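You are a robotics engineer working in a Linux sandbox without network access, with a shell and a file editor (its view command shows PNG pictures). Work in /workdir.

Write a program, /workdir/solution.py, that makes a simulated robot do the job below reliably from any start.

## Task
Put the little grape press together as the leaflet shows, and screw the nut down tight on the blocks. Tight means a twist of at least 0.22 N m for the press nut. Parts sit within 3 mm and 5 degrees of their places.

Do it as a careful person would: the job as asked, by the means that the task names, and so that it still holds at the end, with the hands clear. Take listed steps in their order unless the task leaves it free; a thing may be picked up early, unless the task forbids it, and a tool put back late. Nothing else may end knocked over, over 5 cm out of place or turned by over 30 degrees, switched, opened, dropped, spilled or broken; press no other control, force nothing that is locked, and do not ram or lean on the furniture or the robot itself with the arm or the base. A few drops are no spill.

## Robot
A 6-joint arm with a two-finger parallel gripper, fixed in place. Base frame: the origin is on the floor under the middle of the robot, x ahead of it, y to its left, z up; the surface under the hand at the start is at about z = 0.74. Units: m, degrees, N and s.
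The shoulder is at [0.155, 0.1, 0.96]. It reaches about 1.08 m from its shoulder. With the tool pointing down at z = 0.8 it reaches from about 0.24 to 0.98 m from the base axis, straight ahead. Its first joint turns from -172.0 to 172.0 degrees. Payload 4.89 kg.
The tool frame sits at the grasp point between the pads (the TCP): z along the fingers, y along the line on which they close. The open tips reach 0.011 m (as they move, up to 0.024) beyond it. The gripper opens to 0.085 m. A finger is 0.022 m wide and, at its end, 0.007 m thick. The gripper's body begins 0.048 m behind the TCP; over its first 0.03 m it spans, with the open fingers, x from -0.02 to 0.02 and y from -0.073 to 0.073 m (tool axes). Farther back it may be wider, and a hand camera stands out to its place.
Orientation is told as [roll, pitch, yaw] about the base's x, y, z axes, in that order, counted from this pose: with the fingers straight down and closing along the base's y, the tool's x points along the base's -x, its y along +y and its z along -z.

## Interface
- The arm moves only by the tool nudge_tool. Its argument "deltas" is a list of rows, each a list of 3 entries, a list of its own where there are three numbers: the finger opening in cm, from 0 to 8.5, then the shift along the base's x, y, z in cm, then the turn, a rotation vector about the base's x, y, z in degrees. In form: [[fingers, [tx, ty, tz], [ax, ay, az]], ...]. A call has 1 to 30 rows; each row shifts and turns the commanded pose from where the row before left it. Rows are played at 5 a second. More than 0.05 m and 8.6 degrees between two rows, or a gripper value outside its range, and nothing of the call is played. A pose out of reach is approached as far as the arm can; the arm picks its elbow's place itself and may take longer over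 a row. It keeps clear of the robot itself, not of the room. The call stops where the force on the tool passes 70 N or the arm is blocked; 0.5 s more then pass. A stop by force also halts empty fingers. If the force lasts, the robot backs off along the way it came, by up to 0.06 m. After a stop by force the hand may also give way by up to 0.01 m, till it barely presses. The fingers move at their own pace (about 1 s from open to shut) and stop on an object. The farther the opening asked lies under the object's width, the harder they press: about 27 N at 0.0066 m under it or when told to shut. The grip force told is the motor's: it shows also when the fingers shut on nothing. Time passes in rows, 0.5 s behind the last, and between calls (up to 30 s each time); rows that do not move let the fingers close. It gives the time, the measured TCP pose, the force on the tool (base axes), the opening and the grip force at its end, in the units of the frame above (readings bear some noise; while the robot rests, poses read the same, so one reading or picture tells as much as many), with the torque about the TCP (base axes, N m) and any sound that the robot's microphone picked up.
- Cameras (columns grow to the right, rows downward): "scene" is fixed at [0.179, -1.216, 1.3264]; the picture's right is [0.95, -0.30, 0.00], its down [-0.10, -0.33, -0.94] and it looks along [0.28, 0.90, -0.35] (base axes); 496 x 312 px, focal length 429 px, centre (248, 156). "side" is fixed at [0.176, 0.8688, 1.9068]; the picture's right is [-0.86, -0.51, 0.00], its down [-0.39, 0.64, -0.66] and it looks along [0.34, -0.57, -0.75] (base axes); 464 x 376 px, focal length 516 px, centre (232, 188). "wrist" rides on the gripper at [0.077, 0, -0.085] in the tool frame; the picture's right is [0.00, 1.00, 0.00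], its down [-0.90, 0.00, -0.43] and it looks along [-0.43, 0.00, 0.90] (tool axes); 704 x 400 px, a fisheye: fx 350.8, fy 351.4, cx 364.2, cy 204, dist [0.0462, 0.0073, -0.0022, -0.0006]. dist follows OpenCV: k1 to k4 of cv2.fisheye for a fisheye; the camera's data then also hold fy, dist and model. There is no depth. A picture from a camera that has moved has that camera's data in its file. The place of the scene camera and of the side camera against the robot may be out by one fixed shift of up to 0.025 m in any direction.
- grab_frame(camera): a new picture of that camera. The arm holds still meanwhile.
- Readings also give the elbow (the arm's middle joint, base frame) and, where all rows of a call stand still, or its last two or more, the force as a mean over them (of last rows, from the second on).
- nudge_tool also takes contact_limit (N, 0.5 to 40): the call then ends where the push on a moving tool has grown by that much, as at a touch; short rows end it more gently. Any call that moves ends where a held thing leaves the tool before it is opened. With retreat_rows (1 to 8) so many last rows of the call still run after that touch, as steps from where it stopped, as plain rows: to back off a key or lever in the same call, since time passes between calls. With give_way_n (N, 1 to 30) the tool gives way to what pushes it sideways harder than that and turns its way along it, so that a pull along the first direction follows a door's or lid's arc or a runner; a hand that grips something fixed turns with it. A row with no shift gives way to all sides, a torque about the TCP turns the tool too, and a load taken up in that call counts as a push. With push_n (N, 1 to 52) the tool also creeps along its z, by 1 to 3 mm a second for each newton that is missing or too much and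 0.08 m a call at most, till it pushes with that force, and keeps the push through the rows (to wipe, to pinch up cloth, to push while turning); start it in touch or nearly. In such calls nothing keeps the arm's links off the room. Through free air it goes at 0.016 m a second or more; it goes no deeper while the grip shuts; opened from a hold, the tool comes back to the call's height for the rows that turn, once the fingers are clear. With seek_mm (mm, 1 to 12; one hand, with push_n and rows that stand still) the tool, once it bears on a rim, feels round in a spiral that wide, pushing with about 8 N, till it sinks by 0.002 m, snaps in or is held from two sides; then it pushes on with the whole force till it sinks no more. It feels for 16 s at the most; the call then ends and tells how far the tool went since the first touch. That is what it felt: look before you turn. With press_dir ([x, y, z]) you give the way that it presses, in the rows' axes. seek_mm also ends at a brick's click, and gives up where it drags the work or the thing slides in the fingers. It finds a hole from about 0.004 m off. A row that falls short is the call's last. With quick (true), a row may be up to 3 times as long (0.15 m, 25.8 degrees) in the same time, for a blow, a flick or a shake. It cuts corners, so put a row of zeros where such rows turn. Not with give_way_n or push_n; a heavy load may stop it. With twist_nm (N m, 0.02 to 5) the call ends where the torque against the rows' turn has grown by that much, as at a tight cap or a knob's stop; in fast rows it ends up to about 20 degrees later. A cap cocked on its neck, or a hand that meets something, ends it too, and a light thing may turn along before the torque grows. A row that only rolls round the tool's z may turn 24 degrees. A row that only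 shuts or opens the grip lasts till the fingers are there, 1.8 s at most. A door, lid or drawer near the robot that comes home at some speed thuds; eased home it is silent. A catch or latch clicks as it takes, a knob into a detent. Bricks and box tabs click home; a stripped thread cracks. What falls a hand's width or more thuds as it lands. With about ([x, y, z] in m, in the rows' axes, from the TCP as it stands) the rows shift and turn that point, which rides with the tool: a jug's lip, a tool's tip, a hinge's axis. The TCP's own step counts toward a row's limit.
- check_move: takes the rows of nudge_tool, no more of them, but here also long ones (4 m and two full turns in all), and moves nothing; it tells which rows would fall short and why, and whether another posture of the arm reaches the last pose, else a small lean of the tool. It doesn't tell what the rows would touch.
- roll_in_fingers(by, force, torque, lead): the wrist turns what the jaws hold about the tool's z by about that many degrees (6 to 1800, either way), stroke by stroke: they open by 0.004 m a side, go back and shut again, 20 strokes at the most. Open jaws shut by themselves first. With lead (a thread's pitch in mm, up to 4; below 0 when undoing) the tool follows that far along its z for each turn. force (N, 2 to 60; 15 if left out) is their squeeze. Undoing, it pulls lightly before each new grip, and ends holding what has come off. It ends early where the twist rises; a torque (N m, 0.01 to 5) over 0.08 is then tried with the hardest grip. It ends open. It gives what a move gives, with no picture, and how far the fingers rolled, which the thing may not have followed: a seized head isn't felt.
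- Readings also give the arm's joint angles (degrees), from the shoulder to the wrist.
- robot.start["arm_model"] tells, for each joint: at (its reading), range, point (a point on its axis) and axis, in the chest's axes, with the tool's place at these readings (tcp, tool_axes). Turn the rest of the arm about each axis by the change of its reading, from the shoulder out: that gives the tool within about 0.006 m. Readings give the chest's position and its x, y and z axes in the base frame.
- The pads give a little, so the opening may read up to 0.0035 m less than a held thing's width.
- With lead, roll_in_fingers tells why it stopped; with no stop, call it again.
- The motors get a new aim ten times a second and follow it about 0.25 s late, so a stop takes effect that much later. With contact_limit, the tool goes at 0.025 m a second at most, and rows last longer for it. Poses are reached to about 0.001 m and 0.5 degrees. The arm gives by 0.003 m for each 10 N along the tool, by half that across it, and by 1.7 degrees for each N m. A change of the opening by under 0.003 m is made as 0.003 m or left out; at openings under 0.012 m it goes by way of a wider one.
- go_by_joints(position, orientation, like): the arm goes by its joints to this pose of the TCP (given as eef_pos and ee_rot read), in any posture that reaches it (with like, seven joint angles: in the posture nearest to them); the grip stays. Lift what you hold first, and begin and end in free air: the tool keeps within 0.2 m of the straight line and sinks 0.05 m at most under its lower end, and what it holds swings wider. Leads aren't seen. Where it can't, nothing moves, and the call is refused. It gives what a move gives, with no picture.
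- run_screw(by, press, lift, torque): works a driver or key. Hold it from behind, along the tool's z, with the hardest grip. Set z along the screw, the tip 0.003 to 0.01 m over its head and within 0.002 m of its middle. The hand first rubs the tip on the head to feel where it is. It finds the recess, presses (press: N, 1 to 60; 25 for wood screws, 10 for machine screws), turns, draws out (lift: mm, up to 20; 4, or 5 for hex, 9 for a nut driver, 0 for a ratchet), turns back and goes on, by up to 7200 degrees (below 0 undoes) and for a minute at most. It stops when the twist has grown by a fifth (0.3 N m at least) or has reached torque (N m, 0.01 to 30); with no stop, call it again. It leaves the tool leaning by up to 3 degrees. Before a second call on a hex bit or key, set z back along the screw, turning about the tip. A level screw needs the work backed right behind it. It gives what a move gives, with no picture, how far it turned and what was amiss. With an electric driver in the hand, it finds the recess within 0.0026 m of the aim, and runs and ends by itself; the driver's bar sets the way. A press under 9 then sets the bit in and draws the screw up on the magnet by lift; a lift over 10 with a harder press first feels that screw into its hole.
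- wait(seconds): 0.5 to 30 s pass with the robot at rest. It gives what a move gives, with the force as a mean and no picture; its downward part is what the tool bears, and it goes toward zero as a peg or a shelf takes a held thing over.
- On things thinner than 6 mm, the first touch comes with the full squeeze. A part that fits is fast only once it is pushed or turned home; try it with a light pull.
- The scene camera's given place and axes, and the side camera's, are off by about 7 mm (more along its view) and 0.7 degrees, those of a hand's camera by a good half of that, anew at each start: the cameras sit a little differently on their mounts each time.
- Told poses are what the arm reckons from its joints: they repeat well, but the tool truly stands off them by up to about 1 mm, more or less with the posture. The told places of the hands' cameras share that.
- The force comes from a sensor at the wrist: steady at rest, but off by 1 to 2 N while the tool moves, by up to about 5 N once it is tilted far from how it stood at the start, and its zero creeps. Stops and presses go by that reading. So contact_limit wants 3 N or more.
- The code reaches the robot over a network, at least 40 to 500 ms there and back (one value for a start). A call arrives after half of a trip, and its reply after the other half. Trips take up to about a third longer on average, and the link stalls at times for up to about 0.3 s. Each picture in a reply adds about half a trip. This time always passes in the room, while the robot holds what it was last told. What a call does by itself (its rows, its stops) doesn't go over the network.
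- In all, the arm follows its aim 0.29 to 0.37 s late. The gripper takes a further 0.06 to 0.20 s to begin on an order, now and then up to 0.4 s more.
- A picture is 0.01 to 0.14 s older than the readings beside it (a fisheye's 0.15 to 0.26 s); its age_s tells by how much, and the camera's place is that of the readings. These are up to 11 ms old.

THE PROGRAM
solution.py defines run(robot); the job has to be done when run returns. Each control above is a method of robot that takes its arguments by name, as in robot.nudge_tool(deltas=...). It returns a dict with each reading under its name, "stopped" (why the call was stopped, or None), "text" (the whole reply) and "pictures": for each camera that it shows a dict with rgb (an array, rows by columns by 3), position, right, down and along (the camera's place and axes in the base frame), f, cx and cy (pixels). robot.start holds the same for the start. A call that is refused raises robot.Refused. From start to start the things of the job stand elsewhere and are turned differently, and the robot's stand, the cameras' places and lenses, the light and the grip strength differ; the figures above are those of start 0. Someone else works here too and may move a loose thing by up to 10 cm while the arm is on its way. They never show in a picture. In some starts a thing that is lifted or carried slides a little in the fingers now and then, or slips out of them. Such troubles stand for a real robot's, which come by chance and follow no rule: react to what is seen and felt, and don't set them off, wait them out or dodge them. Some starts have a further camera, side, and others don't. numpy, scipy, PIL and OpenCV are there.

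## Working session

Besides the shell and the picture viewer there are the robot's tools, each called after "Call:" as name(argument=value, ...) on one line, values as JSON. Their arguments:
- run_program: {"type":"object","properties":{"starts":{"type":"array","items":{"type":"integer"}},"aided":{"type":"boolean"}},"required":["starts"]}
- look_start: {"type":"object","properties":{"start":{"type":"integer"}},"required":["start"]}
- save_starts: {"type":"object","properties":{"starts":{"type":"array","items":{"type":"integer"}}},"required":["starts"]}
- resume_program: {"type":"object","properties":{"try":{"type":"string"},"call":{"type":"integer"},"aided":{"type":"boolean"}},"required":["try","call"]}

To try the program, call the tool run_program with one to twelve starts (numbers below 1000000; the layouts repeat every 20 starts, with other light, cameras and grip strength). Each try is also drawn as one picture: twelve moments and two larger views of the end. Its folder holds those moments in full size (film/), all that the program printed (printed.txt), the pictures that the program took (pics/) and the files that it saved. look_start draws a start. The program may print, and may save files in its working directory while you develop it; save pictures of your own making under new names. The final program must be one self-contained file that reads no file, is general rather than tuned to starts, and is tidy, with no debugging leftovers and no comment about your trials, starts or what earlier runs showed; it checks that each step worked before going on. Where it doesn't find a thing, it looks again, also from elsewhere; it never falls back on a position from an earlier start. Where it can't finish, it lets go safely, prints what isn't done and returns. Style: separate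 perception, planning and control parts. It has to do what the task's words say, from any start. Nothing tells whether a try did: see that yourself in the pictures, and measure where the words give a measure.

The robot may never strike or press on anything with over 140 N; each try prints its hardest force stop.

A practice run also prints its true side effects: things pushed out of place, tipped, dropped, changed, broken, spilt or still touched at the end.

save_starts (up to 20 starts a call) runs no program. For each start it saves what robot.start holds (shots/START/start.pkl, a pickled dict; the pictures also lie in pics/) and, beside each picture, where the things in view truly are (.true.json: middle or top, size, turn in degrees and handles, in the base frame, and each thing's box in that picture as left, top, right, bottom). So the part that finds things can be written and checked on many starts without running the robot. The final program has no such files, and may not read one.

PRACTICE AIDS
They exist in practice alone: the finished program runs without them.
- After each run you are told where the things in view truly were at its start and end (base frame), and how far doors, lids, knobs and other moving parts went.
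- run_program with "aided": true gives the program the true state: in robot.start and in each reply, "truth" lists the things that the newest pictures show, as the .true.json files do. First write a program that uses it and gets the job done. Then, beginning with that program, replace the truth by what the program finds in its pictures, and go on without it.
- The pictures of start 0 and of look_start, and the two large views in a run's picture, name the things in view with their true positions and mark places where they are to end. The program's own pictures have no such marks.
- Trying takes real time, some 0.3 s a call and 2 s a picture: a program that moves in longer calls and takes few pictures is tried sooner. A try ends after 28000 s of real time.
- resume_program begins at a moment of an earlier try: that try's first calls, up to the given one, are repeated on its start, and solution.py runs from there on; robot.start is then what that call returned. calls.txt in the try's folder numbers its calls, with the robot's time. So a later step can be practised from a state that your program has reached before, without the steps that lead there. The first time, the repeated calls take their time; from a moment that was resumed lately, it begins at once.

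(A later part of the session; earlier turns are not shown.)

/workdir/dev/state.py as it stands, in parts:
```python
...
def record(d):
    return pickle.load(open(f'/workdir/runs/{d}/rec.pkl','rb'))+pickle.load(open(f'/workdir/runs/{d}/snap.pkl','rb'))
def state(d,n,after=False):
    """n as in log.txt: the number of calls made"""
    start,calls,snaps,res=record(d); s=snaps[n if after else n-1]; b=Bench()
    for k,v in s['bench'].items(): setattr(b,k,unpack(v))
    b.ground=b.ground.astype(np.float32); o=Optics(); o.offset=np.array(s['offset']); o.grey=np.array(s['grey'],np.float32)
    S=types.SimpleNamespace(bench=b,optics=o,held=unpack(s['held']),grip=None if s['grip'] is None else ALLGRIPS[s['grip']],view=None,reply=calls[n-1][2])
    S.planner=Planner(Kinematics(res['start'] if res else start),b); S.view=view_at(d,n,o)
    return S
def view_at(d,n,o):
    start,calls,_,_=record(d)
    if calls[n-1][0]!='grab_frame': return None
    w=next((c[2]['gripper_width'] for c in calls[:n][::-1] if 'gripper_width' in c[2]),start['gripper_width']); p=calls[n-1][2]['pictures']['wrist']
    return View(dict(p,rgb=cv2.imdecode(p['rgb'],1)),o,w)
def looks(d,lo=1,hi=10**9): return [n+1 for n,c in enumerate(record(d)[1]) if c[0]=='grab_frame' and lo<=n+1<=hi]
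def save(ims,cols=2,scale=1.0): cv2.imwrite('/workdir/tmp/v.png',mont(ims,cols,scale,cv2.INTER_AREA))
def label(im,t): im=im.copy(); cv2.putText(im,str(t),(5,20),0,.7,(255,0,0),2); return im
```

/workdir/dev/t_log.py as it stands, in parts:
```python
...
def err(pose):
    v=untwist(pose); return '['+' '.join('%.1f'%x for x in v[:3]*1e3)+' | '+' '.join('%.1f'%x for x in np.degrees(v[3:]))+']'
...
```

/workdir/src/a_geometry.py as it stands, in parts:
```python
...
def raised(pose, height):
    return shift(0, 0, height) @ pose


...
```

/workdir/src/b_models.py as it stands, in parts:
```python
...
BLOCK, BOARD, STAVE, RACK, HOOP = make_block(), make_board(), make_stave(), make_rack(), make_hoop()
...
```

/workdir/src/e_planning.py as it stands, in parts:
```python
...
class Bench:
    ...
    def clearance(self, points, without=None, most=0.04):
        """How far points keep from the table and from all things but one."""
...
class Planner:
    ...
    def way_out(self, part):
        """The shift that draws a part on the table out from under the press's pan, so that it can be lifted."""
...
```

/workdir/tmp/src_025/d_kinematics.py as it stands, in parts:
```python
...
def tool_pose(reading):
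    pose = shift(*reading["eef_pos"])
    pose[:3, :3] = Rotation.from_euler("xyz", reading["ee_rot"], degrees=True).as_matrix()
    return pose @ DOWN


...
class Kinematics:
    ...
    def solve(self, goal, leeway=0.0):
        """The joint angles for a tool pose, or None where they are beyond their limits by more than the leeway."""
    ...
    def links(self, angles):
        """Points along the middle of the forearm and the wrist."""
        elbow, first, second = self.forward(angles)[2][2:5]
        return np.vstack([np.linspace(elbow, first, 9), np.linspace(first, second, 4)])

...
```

Call:
run_program(starts=[28,29,30,31,32,33], aided=true)

```text
start 28: the program ran to its end; ended at 2738 s after 1040 calls; force stops 0; side effects: gp stave4 on the floor; picture: runs/028_start28/film.png
truly, at the start (base frame, m): grape press middle [0.707, -0.168, 0.827], turned 94.0 degrees; half board middle [0.491, -0.094, 0.758], turned -148.0 degrees; half board middle [0.497, -0.407, 0.758], turned 174.0 degrees; notched block middle [0.61, -0.372, 0.759], turned -89.0 degrees; notched block middle [0.505, -0.259, 0.759], turned 88.0 degrees; notched block middle [0.53, -0.588, 0.759], turned 143.0 degrees; notched block middle [0.714, -0.462, 0.759], turned 172.0 degrees; oak stave middle [0.506, 0.211, 0.798], turned -112.0 degrees; oak stave middle [0.487, 0.163, 0.798], turned -112.0 degrees; oak stave middle [0.467, 0.115, 0.798], turned -112.0 degrees; oak stave middle [0.548, 0.194, 0.798], turned -112.0 degrees; oak stave middle [0.528, 0.146, 0.798], turned -112.0 degrees; oak stave middle [0.509, 0.098, 0.798], turned -112.0 degrees; oak stave middle [0.589, 0.177, 0.798], turned -112.0 degrees; oak stave middle [0.57, 0.129, 0.798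], turned -112.0 degrees; oak stave middle [0.55, 0.081, 0.798], turned -112.0 degrees
truly, at the end (base frame, m): grape press middle [0.707, -0.168, 0.827], turned 94.0 degrees; half board middle [0.663, -0.171, 0.803], turned 95.0 degrees; half board middle [0.725, -0.167, 0.803], turned -86.0 degrees; notched block middle [0.696, -0.197, 0.834], turned 5.0 degrees; notched block middle [0.691, -0.141, 0.834], turned -176.0 degrees; notched block middle [0.722, -0.167, 0.866], turned 95.0 degrees; notched block middle [0.666, -0.171, 0.866], turned 95.0 degrees; oak stave middle [0.756, -0.186, 0.835], turned -106.0 degrees; oak stave middle [0.687, -0.233, 0.835], turned 174.0 degrees; oak stave middle [0.641, -0.131, 0.835], turned -125.0 degrees; oak stave middle [0.677, -0.106, 0.835], turned -165.0 degrees; oak stave middle [0.34, -0.139, 0.005], turned 117.0 degrees; oak stave middle [0.722, -0.11, 0.835], turned 155.0 degrees; oak stave middle [0.647, -0.214, 0.835], turned 135.0 degrees; oak stave middle [0.73, -0.222, 0.835], turned -145.0 degrees; oak stave middle [0.753, -0.142, 0.835], turned 115.0 degrees
Trouble: the block slipped out of the fingers.
Trouble: the stave slipped out of the fingers.
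Trouble: the stave slipped out of the fingers.
Trouble: no stave can be taken to its place.
Trouble: no stave can be taken to its place.
Trouble: no stave can be taken to its place.
Trouble: no stave can be taken to its place.
Trouble: no stave can be taken to its place.
Trouble: no stave can be taken to its place.
Trouble: no stave can be taken to its place.
Trouble: no stave can be taken to its place.
Trouble: no stave can be taken to its place.
Trouble: no stave can be taken to its place.
Trouble: no stave can be taken to its place.
Trouble: no stave can be taken to its place.
Trouble: no stave can be taken to its place.
Trouble: no stave can be taken to its place.
Not done: 1 x stave not fitted; 1 x hoop not fitted; 1 x nut not fitted; the nut is not screwed tight.

start 29: the program ran to its end; ended at 115 s after 44 calls; force stops 0; side effects: none; picture: runs/028_start29/film.png
truly, at the start (base frame, m): grape press middle [0.587, 0.616, 0.827], turned 140.0 degrees; half board middle [0.818, 0.201, 0.758], turned 84.0 degrees; half board middle [0.701, 0.287, 0.758], turned -86.0 degrees; notched block middle [0.697, 0.431, 0.759], turned 83.0 degrees; notched block middle [0.507, 0.416, 0.759], turned 170.0 degrees; notched block middle [0.794, 0.373, 0.759], turned -114.0 degrees; notched block middle [0.667, 0.179, 0.759], turned -22.0 degrees; oak stave middle [0.223, 0.71, 0.798], turned -35.0 degrees; oak stave middle [0.266, 0.681, 0.798], turned -35.0 degrees; oak stave middle [0.309, 0.651, 0.798], turned -35.0 degrees; oak stave middle [0.249, 0.747, 0.798], turned -35.0 degrees; oak stave middle [0.291, 0.718, 0.798], turned -35.0 degrees; oak stave middle [0.334, 0.688, 0.798], turned -35.0 degrees; oak stave middle [0.274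, 0.784, 0.798], turned -35.0 degrees; oak stave middle [0.317, 0.755, 0.798], turned -35.0 degrees; oak stave middle [0.36, 0.725, 0.798], turned -35.0 degrees
truly, at the end (base frame, m): grape press middle [0.587, 0.616, 0.827], turned 140.0 degrees; half board middle [0.818, 0.201, 0.758], turned 84.0 degrees; half board middle [0.778, 0.682, 0.755], turned -52.0 degrees; notched block middle [0.697, 0.431, 0.759], turned 83.0 degrees; notched block middle [0.507, 0.416, 0.759], turned 170.0 degrees; notched block middle [0.794, 0.373, 0.759], turned -114.0 degrees; notched block middle [0.667, 0.179, 0.759], turned -22.0 degrees; oak stave middle [0.223, 0.71, 0.798], turned -35.0 degrees; oak stave middle [0.266, 0.681, 0.798], turned -35.0 degrees; oak stave middle [0.309, 0.651, 0.798], turned -35.0 degrees; oak stave middle [0.249, 0.747, 0.798], turned -35.0 degrees; oak stave middle [0.291, 0.718, 0.798], turned -35.0 degrees; oak stave middle [0.334, 0.688, 0.798], turned -35.0 degrees; oak stave middle [0.274, 0.784, 0.798], turned -35.0 degrees; oak stave middle [0.317, 0.755, 0.798], turned -35.0 degrees; oak stave middle [0.36, 0.725, 0.798], turned -35.0 degrees
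Trouble: the half board slipped out of the fingers.
Not done: 2 x half board not fitted; 4 x block not fitted; 9 x stave not fitted; 1 x hoop not fitted; 1 x nut not fitted; the nut is not screwed tight.
                                ~~~~~~~~~~~~~^
        views, Thing(shape, shift(0, 0, bench.level)), bench.press.middle, 0.72, 2 * len(wanted) + 3, known)]
        ^^^^^^^^^^^^^^^^^^^^^^^^^^^^^^^^^^^^^^^^^^^^^^^^^^^^^^^^^^^^^^^^^^^^^^^^^^^^^^^^^^^^^^^^^^^^^^^^^^^^
  File "solution.py", line 758, in find_outlines
    picture = mosaic(views, [(view.likeness(shape.colour) + 1) * view.clear for view in views], grid)
  File "solution.py", line 654, in mosaic
    return (total / weights).astype(np.float32)
           ^^^^^^^^^^^^^^^^^^^^^^^^
AttributeError: 'float' object has no attribute 'astype'

start 30: the program ran to its end; ended at 2843 s after 1058 calls; force stops 0; side effects: none; picture: runs/028_start30/film.png
truly, at the start (base frame, m): grape press middle [0.649, 0.048, 0.827], turned 94.0 degrees; half board middle [0.601, -0.162, 0.758], turned 39.0 degrees; half board middle [0.532, -0.425, 0.758], turned 107.0 degrees; notched block middle [0.702, -0.185, 0.759], turned 90.0 degrees; notched block middle [0.658, -0.409, 0.759], turned -2.0 degrees; notched block middle [0.634, -0.327, 0.759], turned -177.0 degrees; notched block middle [0.776, -0.288, 0.759], turned -32.0 degrees; oak stave middle [0.58, 0.398, 0.798], turned -82.0 degrees; oak stave middle [0.588, 0.347, 0.798], turned -82.0 degrees; oak stave middle [0.595, 0.295, 0.798], turned -82.0 degrees; oak stave middle [0.625, 0.405, 0.798], turned -82.0 degrees; oak stave middle [0.632, 0.353, 0.798], turned -82.0 degrees; oak stave middle [0.64, 0.302, 0.798], turned -82.0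 degrees; oak stave middle [0.669, 0.411, 0.798], turned -82.0 degrees; oak stave middle [0.677, 0.36, 0.798], turned -82.0 degrees; oak stave middle [0.685, 0.308, 0.798], turned -82.0 degrees
truly, at the end (base frame, m): grape press middle [0.649, 0.048, 0.827], turned 94.0 degrees; half board middle [0.606, 0.046, 0.803], turned 95.0 degrees; half board middle [0.667, 0.05, 0.803], turned -86.0 degrees; notched block middle [0.635, 0.076, 0.834], turned -176.0 degrees; notched block middle [0.609, 0.045, 0.866], turned -86.0 degrees; notched block middle [0.638, 0.02, 0.834], turned -176.0 degrees; notched block middle [0.664, 0.049, 0.866], turned -86.0 degrees; oak stave middle [0.621, 0.111, 0.835], turned -166.0 degrees; oak stave middle [0.584, 0.085, 0.835], turned -126.0 degrees; oak stave middle [0.673, -0.006, 0.835], turned -146.0 degrees; oak stave middle [0.699, 0.03, 0.835], turned -106.0 degrees; oak stave middle [0.629, -0.018, 0.835], turned -6.0 degrees; oak stave middle [0.665, 0.106, 0.835], turned 154.0 degrees; oak stave middle [0.695, 0.074, 0.835], turned -66.0 degrees; oak stave middle [0.572, 0.043, 0.835], turned 94.0 degrees; oak stave middle [0.59, 0.003, 0.835], turned -46.0 degrees
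Trouble: the block slipped out of the fingers.
Trouble: the block slipped out of the fingers.
Trouble: the stave slipped out of the fingers.
Trouble: the nut slipped out of the fingers.
Trouble: no block can be taken to its place.
Trouble: no block can be taken to its place.
Trouble: no block can be taken to its place.
Trouble: no block can be taken to its place.
Trouble: no block can be taken to its place.
Trouble: no block can be taken to its place.
Trouble: no block can be taken to its place.
Trouble: no block can be taken to its place.
Trouble: no block can be taken to its place.
Trouble: no block can be taken to its place.
Trouble: no block can be taken to its place.
Trouble: no block can be taken to its place.
Trouble: no block can be taken to its place.
Not done: 4 x block not fitted; 1 x nut not fitted; the nut is not screwed tight.

start 31: the program ran to its end; ended at 1116 s after 438 calls; force stops 0; side effects: none; picture: runs/028_start31/film.png
truly, at the start (base frame, m): grape press middle [0.682, 0.015, 0.827], turned -83.0 degrees; half board middle [0.634, -0.247, 0.758], turned -42.0 degrees; half board middle [0.804, -0.394, 0.758], turned -63.0 degrees; notched block middle [0.724, -0.162, 0.759], turned 173.0 degrees; notched block middle [0.648, -0.485, 0.759], turned 176.0 degrees; notched block middle [0.523, -0.161, 0.759], turned -168.0 degrees; notched block middle [0.719, -0.385, 0.759], turned -68.0 degrees; oak stave middle [0.524, 0.338, 0.798], turned -97.0 degrees; oak stave middle [0.518, 0.287, 0.798], turned -97.0 degrees; oak stave middle [0.511, 0.235, 0.798], turned -97.0 degrees; oak stave middle [0.569, 0.332, 0.798], turned -97.0 degrees; oak stave middle [0.562, 0.281, 0.798], turned -97.0 degrees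; oak stave middle [0.556, 0.229, 0.798], turned -97.0 degrees; oak stave middle [0.614, 0.327, 0.798], turned -97.0 degrees; oak stave middle [0.607, 0.275, 0.798], turned -97.0 degrees; oak stave middle [0.6, 0.224, 0.798], turned -97.0 degrees
truly, at the end (base frame, m): grape press middle [0.682, 0.015, 0.827], turned -83.0 degrees; half board middle [0.726, 0.02, 0.803], turned -83.0 degrees; half board middle [0.664, 0.013, 0.803], turned 96.0 degrees; notched block middle [0.692, 0.045, 0.834], turned -173.0 degrees; notched block middle [0.723, 0.019, 0.866], turned 96.0 degrees; notched block middle [0.698, -0.012, 0.834], turned -173.0 degrees; notched block middle [0.667, 0.013, 0.866], turned -84.0 degrees; oak stave middle [0.636, -0.013, 0.835], turned -64.0 degrees; oak stave middle [0.714, -0.046, 0.835], turned -164.0 degrees; oak stave middle [0.739, 0.063, 0.835], turned -43.0 degrees; oak stave middle [0.631, 0.032, 0.835], turned -103.0 degrees; oak stave middle [0.749, -0.019, 0.835], turned -123.0 degrees; oak stave middle [0.656, 0.069, 0.835], turned -143.0 degrees; oak stave middle [0.699, 0.081, 0.835], turned 177.0 degrees; oak stave middle [0.669, -0.044, 0.835], turned -23.0 degrees; oak stave middle [0.759, 0.024, 0.835], turned 97.0 degrees
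Trouble: the half board is not where it was.
Trouble: the half board slipped out of the fingers.
Trouble: the stave slipped out of the fingers.
Trouble: the stave may not have stayed in its place.
Trouble: a stave had to be pushed into the open.
Trouble: the stave slipped out of the fingers.
Trouble: the nut slipped out of the fingers.
The press is together and its nut is tight.

start 32: the program ran to its end; ended at 1507 s after 577 calls; force stops 0; side effects: none; picture: runs/028_start32/film.png
truly, at the start (base frame, m): grape press middle [0.504, 0.453, 0.827], turned -41.0 degrees; half board middle [0.706, 0.528, 0.758], turned 132.0 degrees; half board middle [0.599, 0.25, 0.758], turned -46.0 degrees; notched block middle [0.679, 0.314, 0.759], turned -132.0 degrees; notched block middle [0.713, 0.16, 0.759], turned 155.0 degrees; notched block middle [0.69, 0.093, 0.759], turned -63.0 degrees; notched block middle [0.721, 0.266, 0.759], turned 82.0 degrees; oak stave middle [0.209, 0.546, 0.798], turned -44.0 degrees; oak stave middle [0.246, 0.51, 0.798], turned -44.0 degrees; oak stave middle [0.283, 0.474, 0.798], turned -44.0 degrees; oak stave middle [0.24, 0.578, 0.798], turned -44.0 degrees; oak stave middle [0.277, 0.542, 0.798], turned -44.0 degrees; oak stave middle [0.315, 0.506, 0.798], turned -44.0 degrees; oak stave middle [0.271, 0.611, 0.798], turned -44.0 degrees; oak stave middle [0.309, 0.575, 0.798], turned -44.0 degrees; oak stave middle [0.346, 0.538, 0.798], turned -44.0 degrees
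truly, at the end (base frame, m): grape press middle [0.504, 0.453, 0.827], turned -41.0 degrees; half board middle [0.492, 0.438, 0.803], turned 139.0 degrees; half board middle [0.533, 0.485, 0.803], turned -41.0 degrees; notched block middle [0.494, 0.44, 0.866], turned 139.0 degrees; notched block middle [0.531, 0.482, 0.866], turned -41.0 degrees; notched block middle [0.492, 0.48, 0.834], turned 49.0 degrees; notched block middle [0.534, 0.443, 0.834], turned 49.0 degrees; oak stave middle [0.489, 0.402, 0.835], turned -21.0 degrees; oak stave middle [0.471, 0.513, 0.835], turned -141.0 degrees; oak stave middle [0.615, 0.579, 0.745], turned 84.0 degrees; oak stave middle [0.456, 0.431, 0.835], turned -61.0 degrees; oak stave middle [0.576, 0.473, 0.835], turned -81.0 degrees; oak stave middle [0.534, 0.401, 0.835], turned 19.0 degrees; oak stave middle [0.568, 0.429, 0.835], turned -121.0 degrees; oak stave middle [0.513, 0.527, 0.835], turned -1.0 degrees; oak stave middle [0.448, 0.475, 0.835], turned 79.0 degrees
Trouble: the half board slipped out of the fingers.
Trouble: the block slipped out of the fingers.
Trouble: the block does not go into its place.
Trouble: the block may not have stayed in its place.
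Trouble: the block slipped out of the fingers.
Trouble: the block does not go into its place.
Trouble: the block may not have stayed in its place.
Trouble: the block slipped out of the fingers.
Trouble: the stave slipped out of the fingers.
Trouble: the stave is caught.
Not done: 1 x stave not fitted; 1 x hoop not fitted; 1 x nut not fitted; the nut is not screwed tight.
                  ~~~~~~~~~~~~~^
        views, Thing(shape, raised(resting(shape, lie), bench.level)), bench.press.middle, 0.72, 3, bench.things())]
        ^^^^^^^^^^^^^^^^^^^^^^^^^^^^^^^^^^^^^^^^^^^^^^^^^^^^^^^^^^^^^^^^^^^^^^^^^^^^^^^^^^^^^^^^^^^^^^^^^^^^^^^^^^^
  File "solution.py", line 758, in find_outlines
    picture = mosaic(views, [(view.likeness(shape.colour) + 1) * view.clear for view in views], grid)
  File "solution.py", line 654, in mosaic
    return (total / weights).astype(np.float32)
           ^^^^^^^^^^^^^^^^^^^^^^^^
AttributeError: 'float' object has no attribute 'astype'

start 33: the program ran to its end; ended at 2791 s after 1001 calls; force stops 0; side effects: none; picture: runs/028_start33/film.png
truly, at the start (base frame, m): grape press middle [0.599, 0.011, 0.827], turned -93.0 degrees; half board middle [0.515, -0.406, 0.758], turned -168.0 degrees; half board middle [0.644, -0.185, 0.758], turned 29.0 degrees; notched block middle [0.807, -0.154, 0.759], turned -5.0 degrees; notched block middle [0.542, -0.303, 0.759], turned 112.0 degrees; notched block middle [0.467, -0.16, 0.759], turned 162.0 degrees; notched block middle [0.453, -0.289, 0.759], turned -76.0 degrees; oak stave middle [0.53, 0.312, 0.798], turned -100.0 degrees; oak stave middle [0.521, 0.261, 0.798], turned -100.0 degrees; oak stave middle [0.512, 0.209, 0.798], turned -100.0 degrees; oak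 stave middle [0.574, 0.304, 0.798], turned -100.0 degrees; oak stave middle [0.565, 0.253, 0.798], turned -100.0 degrees; oak stave middle [0.556, 0.202, 0.798], turned -100.0 degrees; oak stave middle [0.618, 0.296, 0.798], turned -100.0 degrees; oak stave middle [0.61, 0.245, 0.798], turned -100.0 degrees; oak stave middle [0.601, 0.194, 0.798], turned -100.0 degrees
truly, at the end (base frame, m): grape press middle [0.599, 0.011, 0.827], turned -93.0 degrees; half board middle [0.643, 0.009, 0.803], turned -93.0 degrees; half board middle [0.581, 0.012, 0.803], turned 87.0 degrees; notched block middle [0.61, -0.017, 0.834], turned -3.0 degrees; notched block middle [0.64, 0.009, 0.866], turned 87.0 degrees; notched block middle [0.614, 0.038, 0.834], turned 177.0 degrees; notched block middle [0.584, 0.012, 0.866], turned -93.0 degrees; oak stave middle [0.677, 0.007, 0.835], turned -93.0 degrees; oak stave middle [0.619, -0.054, 0.835], turned -173.0 degrees; oak stave middle [0.664, 0.049, 0.835], turned -53.0 degrees; oak stave middle [0.549, -0.009, 0.835], turned -73.0 degrees; oak stave middle [0.626, 0.075, 0.835], turned 166.0 degrees; oak stave middle [0.576, -0.044, 0.835], turned -33.0 degrees; oak stave middle [0.551, 0.036, 0.835], turned -113.0 degrees; oak stave middle [0.659, -0.034, 0.835], turned -133.0 degrees; oak stave middle [0.582, 0.068, 0.835], turned 27.0 degrees
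Trouble: the block slipped out of the fingers.
Trouble: the stave may not have stayed in its place.
Trouble: the nut slipped out of the fingers.
Trouble: no block can be taken to its place.
Trouble: no block can be taken to its place.
Trouble: no block can be taken to its place.
Trouble: no block can be taken to its place.
Trouble: no block can be taken to its place.
Trouble: no block can be taken to its place.
Trouble: no block can be taken to its place.
Trouble: no block can be taken to its place.
Trouble: no block can be taken to its place.
Trouble: no block can be taken to its place.
Trouble: no block can be taken to its place.
Trouble: no block can be taken to its place.
Trouble: no block can be taken to its place.
Not done: 4 x block not fitted; 1 x nut not fitted; the nut is not screwed tight.
```

```bash
cd /workdir; for r in 29 32; do echo == $r; grep -v 'confidence\|  base \|check \|refind' runs/028_start$r/log.txt | grep -B4 -A3 'TROUBLE\|FORCED' | cut -c1-140 | grep -v '^ *File\|^    ' | head -120; done
```

```text
== 29
 35 plan half board press 0 [-20.0 28.0 24.0 | -23.5 -0.0 178.5] [0.0 0.0 45.0 | 0.0 0.0 180.0]
 37   confirm half board 0.785 [0.8 0.1 -0.0 | 0.0 0.0 3.9]
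 39   confirm half board 0.759 [-0.1 0.0 -0.1 | 0.0 0.0 -0.1]
 40   shut 0.018 25.2 [0.2 0.0 0.1 | 0.1 -0.0 0.2]
 41 FORCED half board 15 28 None
 42 TROUBLE the half board slipped out of the fingers [0.684, 0.639, 0.838]
Traceback (most recent call last):
== 32
 50 plan half board press 0 [20.0 28.0 24.0 | 0.0 15.0 0.0] [0.0 0.0 45.0 | 0.0 0.0 0.0]
 52   confirm half board 0.839 [-0.7 1.3 -0.4 | 0.0 0.0 4.4]
 54   confirm half board 0.776 [0.2 0.1 -0.3 | 0.0 0.0 0.0]
 55   shut 0.018 29 [0.2 -0.1 0.4 | 0.2 -0.1 -0.2]
 56 FORCED half board 1 21 None
 57 TROUBLE the half board slipped out of the fingers [0.609, 0.273, 0.811]
 69     locate half board 0.754 [579.2 206.6 738.8 | 0.0 -0.0 -45.7]
 69 plan half board press 0 [26.0 28.0 24.0 | 0.0 15.0 0.0] [0.0 0.0 45.0 | 0.0 0.0 0.0]
 72   confirm half board 0.825 [-0.4 0.0 -0.1 | 0.0 0.0 0.2]
--
112 plan block press 0 [-20.0 0.0 16.0 | -23.5 -0.0 178.5] [-0.0 -28.0 107.0 | 0.0 0.0 180.0]
114   confirm block 0.836 [0.5 -0.5 0.8 | 0.0 0.0 -0.1]
116   confirm block 0.671 [-0.4 0.1 -0.4 | 0.0 0.0 0.1]
117   shut 0.018 28.3 [-0.2 0.3 0.2 | -0.1 0.1 -0.2]
117 FORCED block 6 10 10
118 TROUBLE the block slipped out of the fingers [0.714, 0.159, 0.784]
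130     locate block 0.843 [715.3 157.9 776.7 | -174.9 42.4 -0.0]
130 plan block press 0 [20.0 0.0 16.0 | 0.0 15.0 0.0] [0.0 28.0 107.0 | 0.0 0.0 0.0]
133   confirm block 0.786 [0.2 0.1 -0.2 | -0.0 -0.0 -0.1]
--
156   touch [-0.0 -0.4 7.0 | -0.2 0.2 -0.3] [1.5, 3.0, -1.4]
158   hold 0.583 [-12.2 -0.0 16.1 | 0.1 -15.1 -0.1]
160   hold 0.603 [-12.2 -0.1 16.1 | 0.1 -15.1 -0.2]
161   touch [0.0 -0.3 6.2 | 0.0 -0.2 0.1] [1.1, 3.2, -0.6]
162 TROUBLE the block does not go into its place [0.482, 0.427, 0.896]
165   hold 0.646 [-12.1 -0.1 15.5 | 0.1 -15.5 -0.3]
167   hold 0.562 [-12.0 -0.0 15.5 | 0.1 -15.5 -0.2]
168   touch [-0.1 -0.0 2.6 | 0.1 0.3 0.1] [1.2, 1.8, -1.6]
171   left 0.846 [-0.5 3.4 -0.0 | 0.0 0.0 0.8]
171 TROUBLE the block may not have stayed in its place [0.684, 0.112, 0.758]
183 plan block press 0 [-26.0 0.0 16.0 | -23.5 -0.0 178.5] [-0.0 -28.0 107.0 | 0.0 0.0 180.0]
186   confirm block 0.872 [-0.0 -0.2 0.4 | 0.0 0.0 -0.1]
188   confirm block 0.752 [-0.2 -0.0 -0.2 | 0.0 0.0 0.1]
189   shut 0.018 29 [-0.5 -0.2 -0.1 | 0.1 -0.1 0.1]
191 !! nudge_tool stopped in row 5: the held thing left the tool; the commande []
191 TROUBLE the block slipped out of the fingers [0.653, 0.155, 0.804]
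203     locate block 0.807 [680.7 99.8 748.0 | 89.8 -7.3 -7.3]
203 plan block None 0 [-0.7 -0.7 19.0 | -41.8 -100.8 100.8] [684.2 131.3 782.1 | 69.3 69.3 -69.3]
206   confirm block 0.922 [-0.5 -0.2 -0.1 | -0.0 -0.1 -0.0]
--
232   hold 0.699 [-0.6 -0.1 -1.5 | 0.1 -0.4 -0.1]
234   hold 0.706 [-0.5 -0.0 -1.5 | 0.1 -0.4 -0.1]
235   touch [0.1 -0.7 2.8 | -0.0 0.1 -0.3] [1.5, 4.0, 0.1]
236   seek [-2.1 -0.1 2.8 | -0.5 0.0 -0.2] None
237 TROUBLE the block does not go into its place [0.481, 0.427, 0.894]
240   hold 0.735 [-0.7 -0.1 -1.4 | 0.1 -0.5 -0.1]
242   hold 0.75 [-0.6 -0.1 -1.4 | 0.1 -0.5 -0.1]
243   touch [0.4 -0.1 -0.0 | -0.1 0.0 0.0] [0.9, 2.8, -1.0]
--
267   hold 0.563 [-0.4 -0.1 -1.8 | 0.0 -4.3 -0.1]
269   hold 0.615 [-0.3 -0.1 -1.9 | 0.0 -4.3 -0.1]
270   touch [-0.0 -0.5 -0.5 | -0.0 0.1 -0.1] [0.8, 2.3, 0.2]
273   left 0.37 [4.2 -0.6 -0.0 | 0.0 0.0 -1.3]
273 TROUBLE the block may not have stayed in its place [0.494, 0.441, 0.865]
285     locate block 0.383 [479.4 494.2 834.0 | -121.6 -53.5 24.8]
325     locate block 0.281 [491.3 443.9 844.0 | -0.0 0.0 139.0]
325     locate block 0.742 [483.7 491.0 812.8 | 43.9 -98.9 -98.9]
--
327   confirm block 0.898 [-0.1 1.3 0.6 | 2.3 0.4 0.1]
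329   confirm block 0.792 [0.6 -0.4 -0.3 | -0.5 -0.3 -0.2]
330   shut 0.018 28.5 [-1.1 0.5 0.4 | 0.2 -0.3 0.3]
333   hold 0.724 [0.4 -0.1 -0.4 | 0.0 -0.3 -0.1]
333 FORCED block 1 10 8
334 TROUBLE the block slipped out of the fingers [0.482, 0.488, 0.857]
346     locate block 0.845 [527.3 532.0 818.5 | -59.3 93.7 -120.0]
346 plan block None 0 [16.0 -3.5 19.0 | -87.8 -23.5 23.5] [574.3 248.7 781.8 | 46.7 80.9 -46.7]
349   confirm block 0.792 [-0.3 0.1 -0.4 | -0.3 -0.1 -0.3]
--
464 plan stave press 0 [17.0 0.0 84.0 | 0.0 0.0 0.0] [-41.8 49.8 45.0 | 0.0 0.0 40.0]
466   confirm stave 0.615 [-1.5 0.7 0.1 | 0.0 0.0 0.8]
468   confirm stave 0.639 [1.5 -0.2 0.3 | 0.0 0.0 -0.5]
469   shut 0.0099 29.1 [-1.5 -0.6 -0.1 | -0.0 -0.1 0.1]
470 FORCED stave 17 22 None
471 !! nudge_tool  ['heard: thud']
471 TROUBLE the stave slipped out of the fingers [0.513, 0.549, 0.879]
483     locate stave 0.781 [646.8 552.8 744.3 | 65.8 -74.4 -74.4]
483 plan stave press 0 [14.0 0.0 84.0 | 0.0 0.0 0.0] [-41.8 49.8 45.0 | 0.0 0.0 40.0]
485   confirm stave 0.692 [0.5 0.4 0.3 | 0.0 0.0 0.7]
--
568 plan stave rack 0 [-0.0 -2.6 86.5 | 46.7 46.7 -80.9] [-52.0 0.0 8.0 | 0.0 0.0 0.0]
570   confirm stave 0.639 [0.7 -0.0 0.3 | -0.0 -1.2 -0.0]
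572   confirm stave 0.464 [-0.0 -0.2 0.0 | -0.0 -0.3 -0.0]
573   shut 0.0361 28.3 [0.4 -0.4 -0.2 | -0.3 -0.2 -0.3]
575 TROUBLE the stave is caught [0.598, 0.559, 0.744]
Traceback (most recent call last):
```

```bash
cd /workdir && cat > tmp/q.py <<'E'
exec(open('dev/state.py').read())
for d,lo in (('028_start29',40),('028_start32',568)):
    s,c,_,_=record(d)
    for i in range(lo,len(c)):
        n,kw,r=c[i]
        if n!='grab_frame': print(i+1,{k:v for k,v in kw.items() if k!='deltas'},len(kw['deltas']),r['eef_pos'],r['ee_rot'],r['gripper_width'],r['wrist_force'],r['joint angles'],(r['stopped'] or '')[:60])
    S=state(d,len(c)); pl=S.planner; tool=tool_pose(c[-2][2]); k=pl.kinematics
    print('solve',k.solve(tool,50),'clear',S.bench.clearance(k.links(k.solve(tool,50)),most=.2))
    for h in (0,.05,.1,.15,.2,.3): print(h,k.solve(raised(tool,h),60))
S=state('028_start32',573); print(err(S.planner.way_out([p for p in S.bench.loose if p.shape is STAVE][0])))
print([ (j['range']) if 0 else j for j in s['arm_model']['range']])
E
python3 tmp/q.py
```

```text
41 {'contact_limit': 10} 10 [0.6963, 0.3133, 0.8112] [0.1, 15.0, 94.0] 0.018 [-0.9, 0.0, -0.4] [20.2, 43.9, 0.0, 79.1, 118.7, 104.4, -73.2] 
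42 {} 18 [0.665, 0.6573, 0.8677] [-0.2, 14.2, 129.8] 0.0245 [-0.1, -0.4, -0.6] [42.6, 70.3, 0.0, 19.6, 89.4, 104.2, -87.2] 
43 {} 6 [0.6655, 0.6574, 0.9075] [-0.3, 14.1, 129.8] 0.0 [-1.3, -0.4, -0.3] [42.5, 71.7, 0.0, 11.0, 82.3, 104.1, -87.2] 
44 {} 6 [0.6641, 0.6559, 0.9328] [-0.3, 14.1, 129.8] 0.0 [-1.1, -0.1, -0.4] [42.5, 74.6, 0.0, 1.4, 75.6, 104.1, -87.2] 
solve [ 42.53763889  71.45243222  11.54927223  82.58127913 104.14267826
 -87.25205534] clear 0.2
0 [ 42.53763889  71.45243222  11.54927223  82.58127913 104.14267826
 -87.25205534]
0.05 None
0.1 None
0.15 None
0.2 None
0.3 None
569 {} 12 [0.6444, 0.5533, 0.8365] [-0.1, -29.8, 173.1] 0.0539 [1.3, 1.6, -1.7] [28.7, 68.1, 0.0, 26.2, 69.4, 73.1, -148.1] 
571 {'contact_limit': 8} 21 [0.6449, 0.5544, 0.7671] [-0.1, -29.8, 174.2] 0.0539 [0.8, 1.9, -1.6] [28.9, 71.6, 0.0, 29.4, 75.8, 73.5, -149.0] 
573 {} 1 [0.6449, 0.5544, 0.7673] [-0.1, -29.8, 174.2] 0.0361 [1.2, 2.0, -1.5] [28.9, 71.5, 0.0, 29.4, 75.8, 73.5, -149.0] 
574 {'contact_limit': 10} 18 [0.6622, 0.5742, 0.7709] [0.0, -29.9, 174.1] 0.0361 [1.3, 2.2, -1.7] [29.5, 84.9, 0.0, 1.4, 61.2, 73.2, -148.4] 
575 {} 1 [0.6623, 0.5742, 0.7709] [0.0, -29.9, 174.1] 0.042 [1.4, 2.3, -1.6] [29.4, 84.9, 0.0, 1.5, 61.2, 73.2, -148.4] 
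576 {} 6 [0.6608, 0.5728, 0.8106] [-0.3, -29.6, 174.1] 0.042 [1.4, 1.6, -2.1] [29.4, 82.2, 0.0, 1.1, 58.7, 73.2, -148.3] 
577 {} 6 [0.6608, 0.5728, 0.8106] [-0.3, -29.6, 174.1] 0.042 [1.5, 1.6, -2.2] [29.4, 82.2, 0.0, 1.1, 58.7, 73.2, -148.3] Traceback (most recent call last):
  File "/workdir/tmp/q.py", line 8, in <module>
    print('solve',k.solve(tool,50),'clear',S.bench.clearance(k.links(k.solve(tool,50)),most=.2))
                                                             ~~~~~~~^^^^^^^^^^^^^^^^^^
  File "/workdir/src/d_kinematics.py", line 83, in links
    elbow, first, second = self.forward(angles)[2][2:5]
                           ~~~~~~~~~~~~^^^^^^^^
  File "/workdir/src/d_kinematics.py", line 55, in forward
    change = np.radians(angles - self.start)[:, None, None]
                        ~~~~~~~^~~~~~~~~~~~
TypeError: unsupported operand type(s) for -: 'NoneType' and 'float'
```

```bash
cd /workdir; for r in 30 33; do echo == $r; grep -A32 'FORCED nut' runs/028_start$r/log.txt | cut -c1-120 | head -24; done; echo == 28; grep -v 'confidence\|  base \|check \|refind' runs/028_start28/log.txt | grep -B4 -A3 'FORCED stave' | cut -c1-140
```

```text
== 30
369 FORCED nut 17 19 None
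370 TROUBLE the nut slipped out of the fingers [0.636, 0.048, 0.956]
382     refind press 0.561 [-0.3 0.1 -0.4 | 0.0 0.0 0.2]
382     locate nut 0 None
382       confidence block 0.34 [0.228, 0.981, 0.471, 0.38, 0.176]
382     check block 0.24 [0.0 -0.0 -0.2 | 0.0 0.0 -0.4]
382       confidence block 0.266 [0.249, 0.182, 0.353, 0.372, 0.808]
382     check block 0.147 [0.1 -0.1 0.1 | 0.0 0.0 -0.3]
382       confidence hoop 0.668 [0.983, 0.907, 0.946, 0.951, 0.937]
382     check hoop 0.668 [-0.2 0.2 0.5 | 0.0 0.0 0.0]
382       confidence block 0.343 [0.228, 0.979, 0.468, 0.382, 0.176]
382     locate block 0.242 [608.9 45.2 846.2 | -0.0 -0.0 93.7]
382     locate nut 0 None
422     refind press 0.524 [-0.0 -0.0 0.1 | 0.0 0.0 0.1]
422     locate block 0 None
422       confidence block 0.138 [0.122, 0.676, 0.931, 0.0, 0.367]
422     check block 0.0861 [1.0 0.8 1.2 | 0.0 0.0 0.9]
422       confidence block 0.143 [0.18, 0.767, 0.006, 0.625, 0.714]
422     check block 0.105 [-1.4 3.3 -0.4 | 0.0 0.0 -0.2]
422       confidence hoop 0.631 [0.988, 0.916, 0.939, 0.955, 0.924]
422     check hoop 0.631 [0.2 0.0 0.0 | 0.0 0.0 0.0]
422     locate block 0 None
433     refind rack 0.926 [-0.4 0.3 -0.9 | 0.0 0.0 -0.1]
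433     locate block 0 None
== 33
312 FORCED nut 1 8 8
313 TROUBLE the nut slipped out of the fingers [0.612, 0.01, 0.945]
325     refind press 0.578 [0.2 0.2 0.0 | 0.0 0.0 -0.1]
325     refind rack 0.979 [0.1 0.0 -0.1 | 0.0 0.0 0.0]
325     locate nut 0 None
325       confidence block 0.282 [0.308, 0.167, 0.371, 0.394, 0.615]
325     check block 0.138 [0.1 -0.0 0.1 | 0.0 0.0 -0.0]
325       confidence block 0.37 [0.353, 0.993, 0.464, 0.396, 0.151]
325     check block 0.287 [0.1 0.1 -0.2 | 0.0 0.0 -0.1]
325       confidence hoop 0.678 [0.986, 0.926, 0.947, 0.944, 0.967]
325     check hoop 0.678 [-0.6 0.3 0.6 | 0.0 0.0 0.0]
325       confidence block 0.368 [0.353, 0.995, 0.466, 0.392, 0.151]
325     locate block 0.286 [583.6 12.2 845.8 | 0.0 0.0 87.1]
325     locate nut 0 None
365     refind press 0.529 [-0.1 -0.1 0.0 | 0.0 0.0 -0.1]
365     refind rack 0.985 [0.0 0.1 0.2 | 0.0 0.0 -0.0]
365       confidence block 0.411 [0.399, 0.987, 0.523, 0.414, 0.136]
365     locate block 0.343 [583.5 12.1 845.8 | -0.0 -0.0 87.2]
365     locate nut 0 None
365       confidence block 0.116 [0.135, 0.751, 0.97, 0.057, 0.101]
365     check block 0.0672 [1.8 -1.7 0.1 | 0.0 0.0 1.5]
365       confidence block 0.136 [0.235, 0.935, 0.108, 0.762, 0.607]
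365     check block 0.128 [-5.5 4.1 0.7 | 0.0 0.0 0.4]
365       confidence hoop 0.695 [0.98, 0.93, 0.952, 0.942, 0.966]
== 28
142   confirm stave 0.714 [-0.4 1.2 0.1 | 0.0 0.0 -0.8]
144   confirm stave 0.694 [-0.5 -0.4 0.4 | 0.0 0.0 0.8]
145   shut 0.0099 22.4 [0.5 -0.1 -0.7 | 0.0 -0.1 -1.2]
149   hold 0.833 [0.4 -0.1 -0.1 | 0.0 0.0 -0.1]
149 FORCED stave 2 11 8
150 TROUBLE the stave slipped out of the fingers [0.736, -0.232, 0.87]
162     locate stave 0.771 [613.1 -300.6 757.4 | 114.2 24.0 -114.2]
162 plan stave press 0 [14.0 0.0 84.0 | 0.0 0.0 0.0] [-56.3 -32.5 45.0 | 0.0 0.0 120.0]
--
192 plan stave press 0 [17.0 0.0 84.0 | 0.0 0.0 180.0] [-41.8 49.8 45.0 | 0.0 0.0 40.0]
194   confirm stave 0.739 [-0.5 0.8 0.0 | 0.0 0.0 -0.2]
196   confirm stave 0.557 [1.1 0.9 -0.5 | 0.0 0.0 0.2]
197   shut 0.0099 23.3 [1.1 -0.9 -0.1 | -0.0 -0.2 0.2]
198 FORCED stave 18 30 None
199 TROUBLE the stave slipped out of the fingers [0.527, -0.185, 0.878]
200 !! nudge_tool  ['heard: thud, thud']
211     locate stave 0 None
```

```bash
cd /workdir && cat > tmp/q.py <<'E'
exec(open('dev/state.py').read())
import re
ims=[]
for d in ('028_start30','028_start33'):
    n=int([l for l in open(f'runs/{d}/log.txt') if 'nut slipped' in l][0].split()[0])
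    S=state(d,n); 
    for k in looks(d,n,n+14)[:3]: ims.append(label(view_at(d,k,S.optics).rgb[:,100:560,::-1],k))
save(ims,3)
E
rm -f tmp/v.png; python3 tmp/q.py
```

```text
(no output)
```

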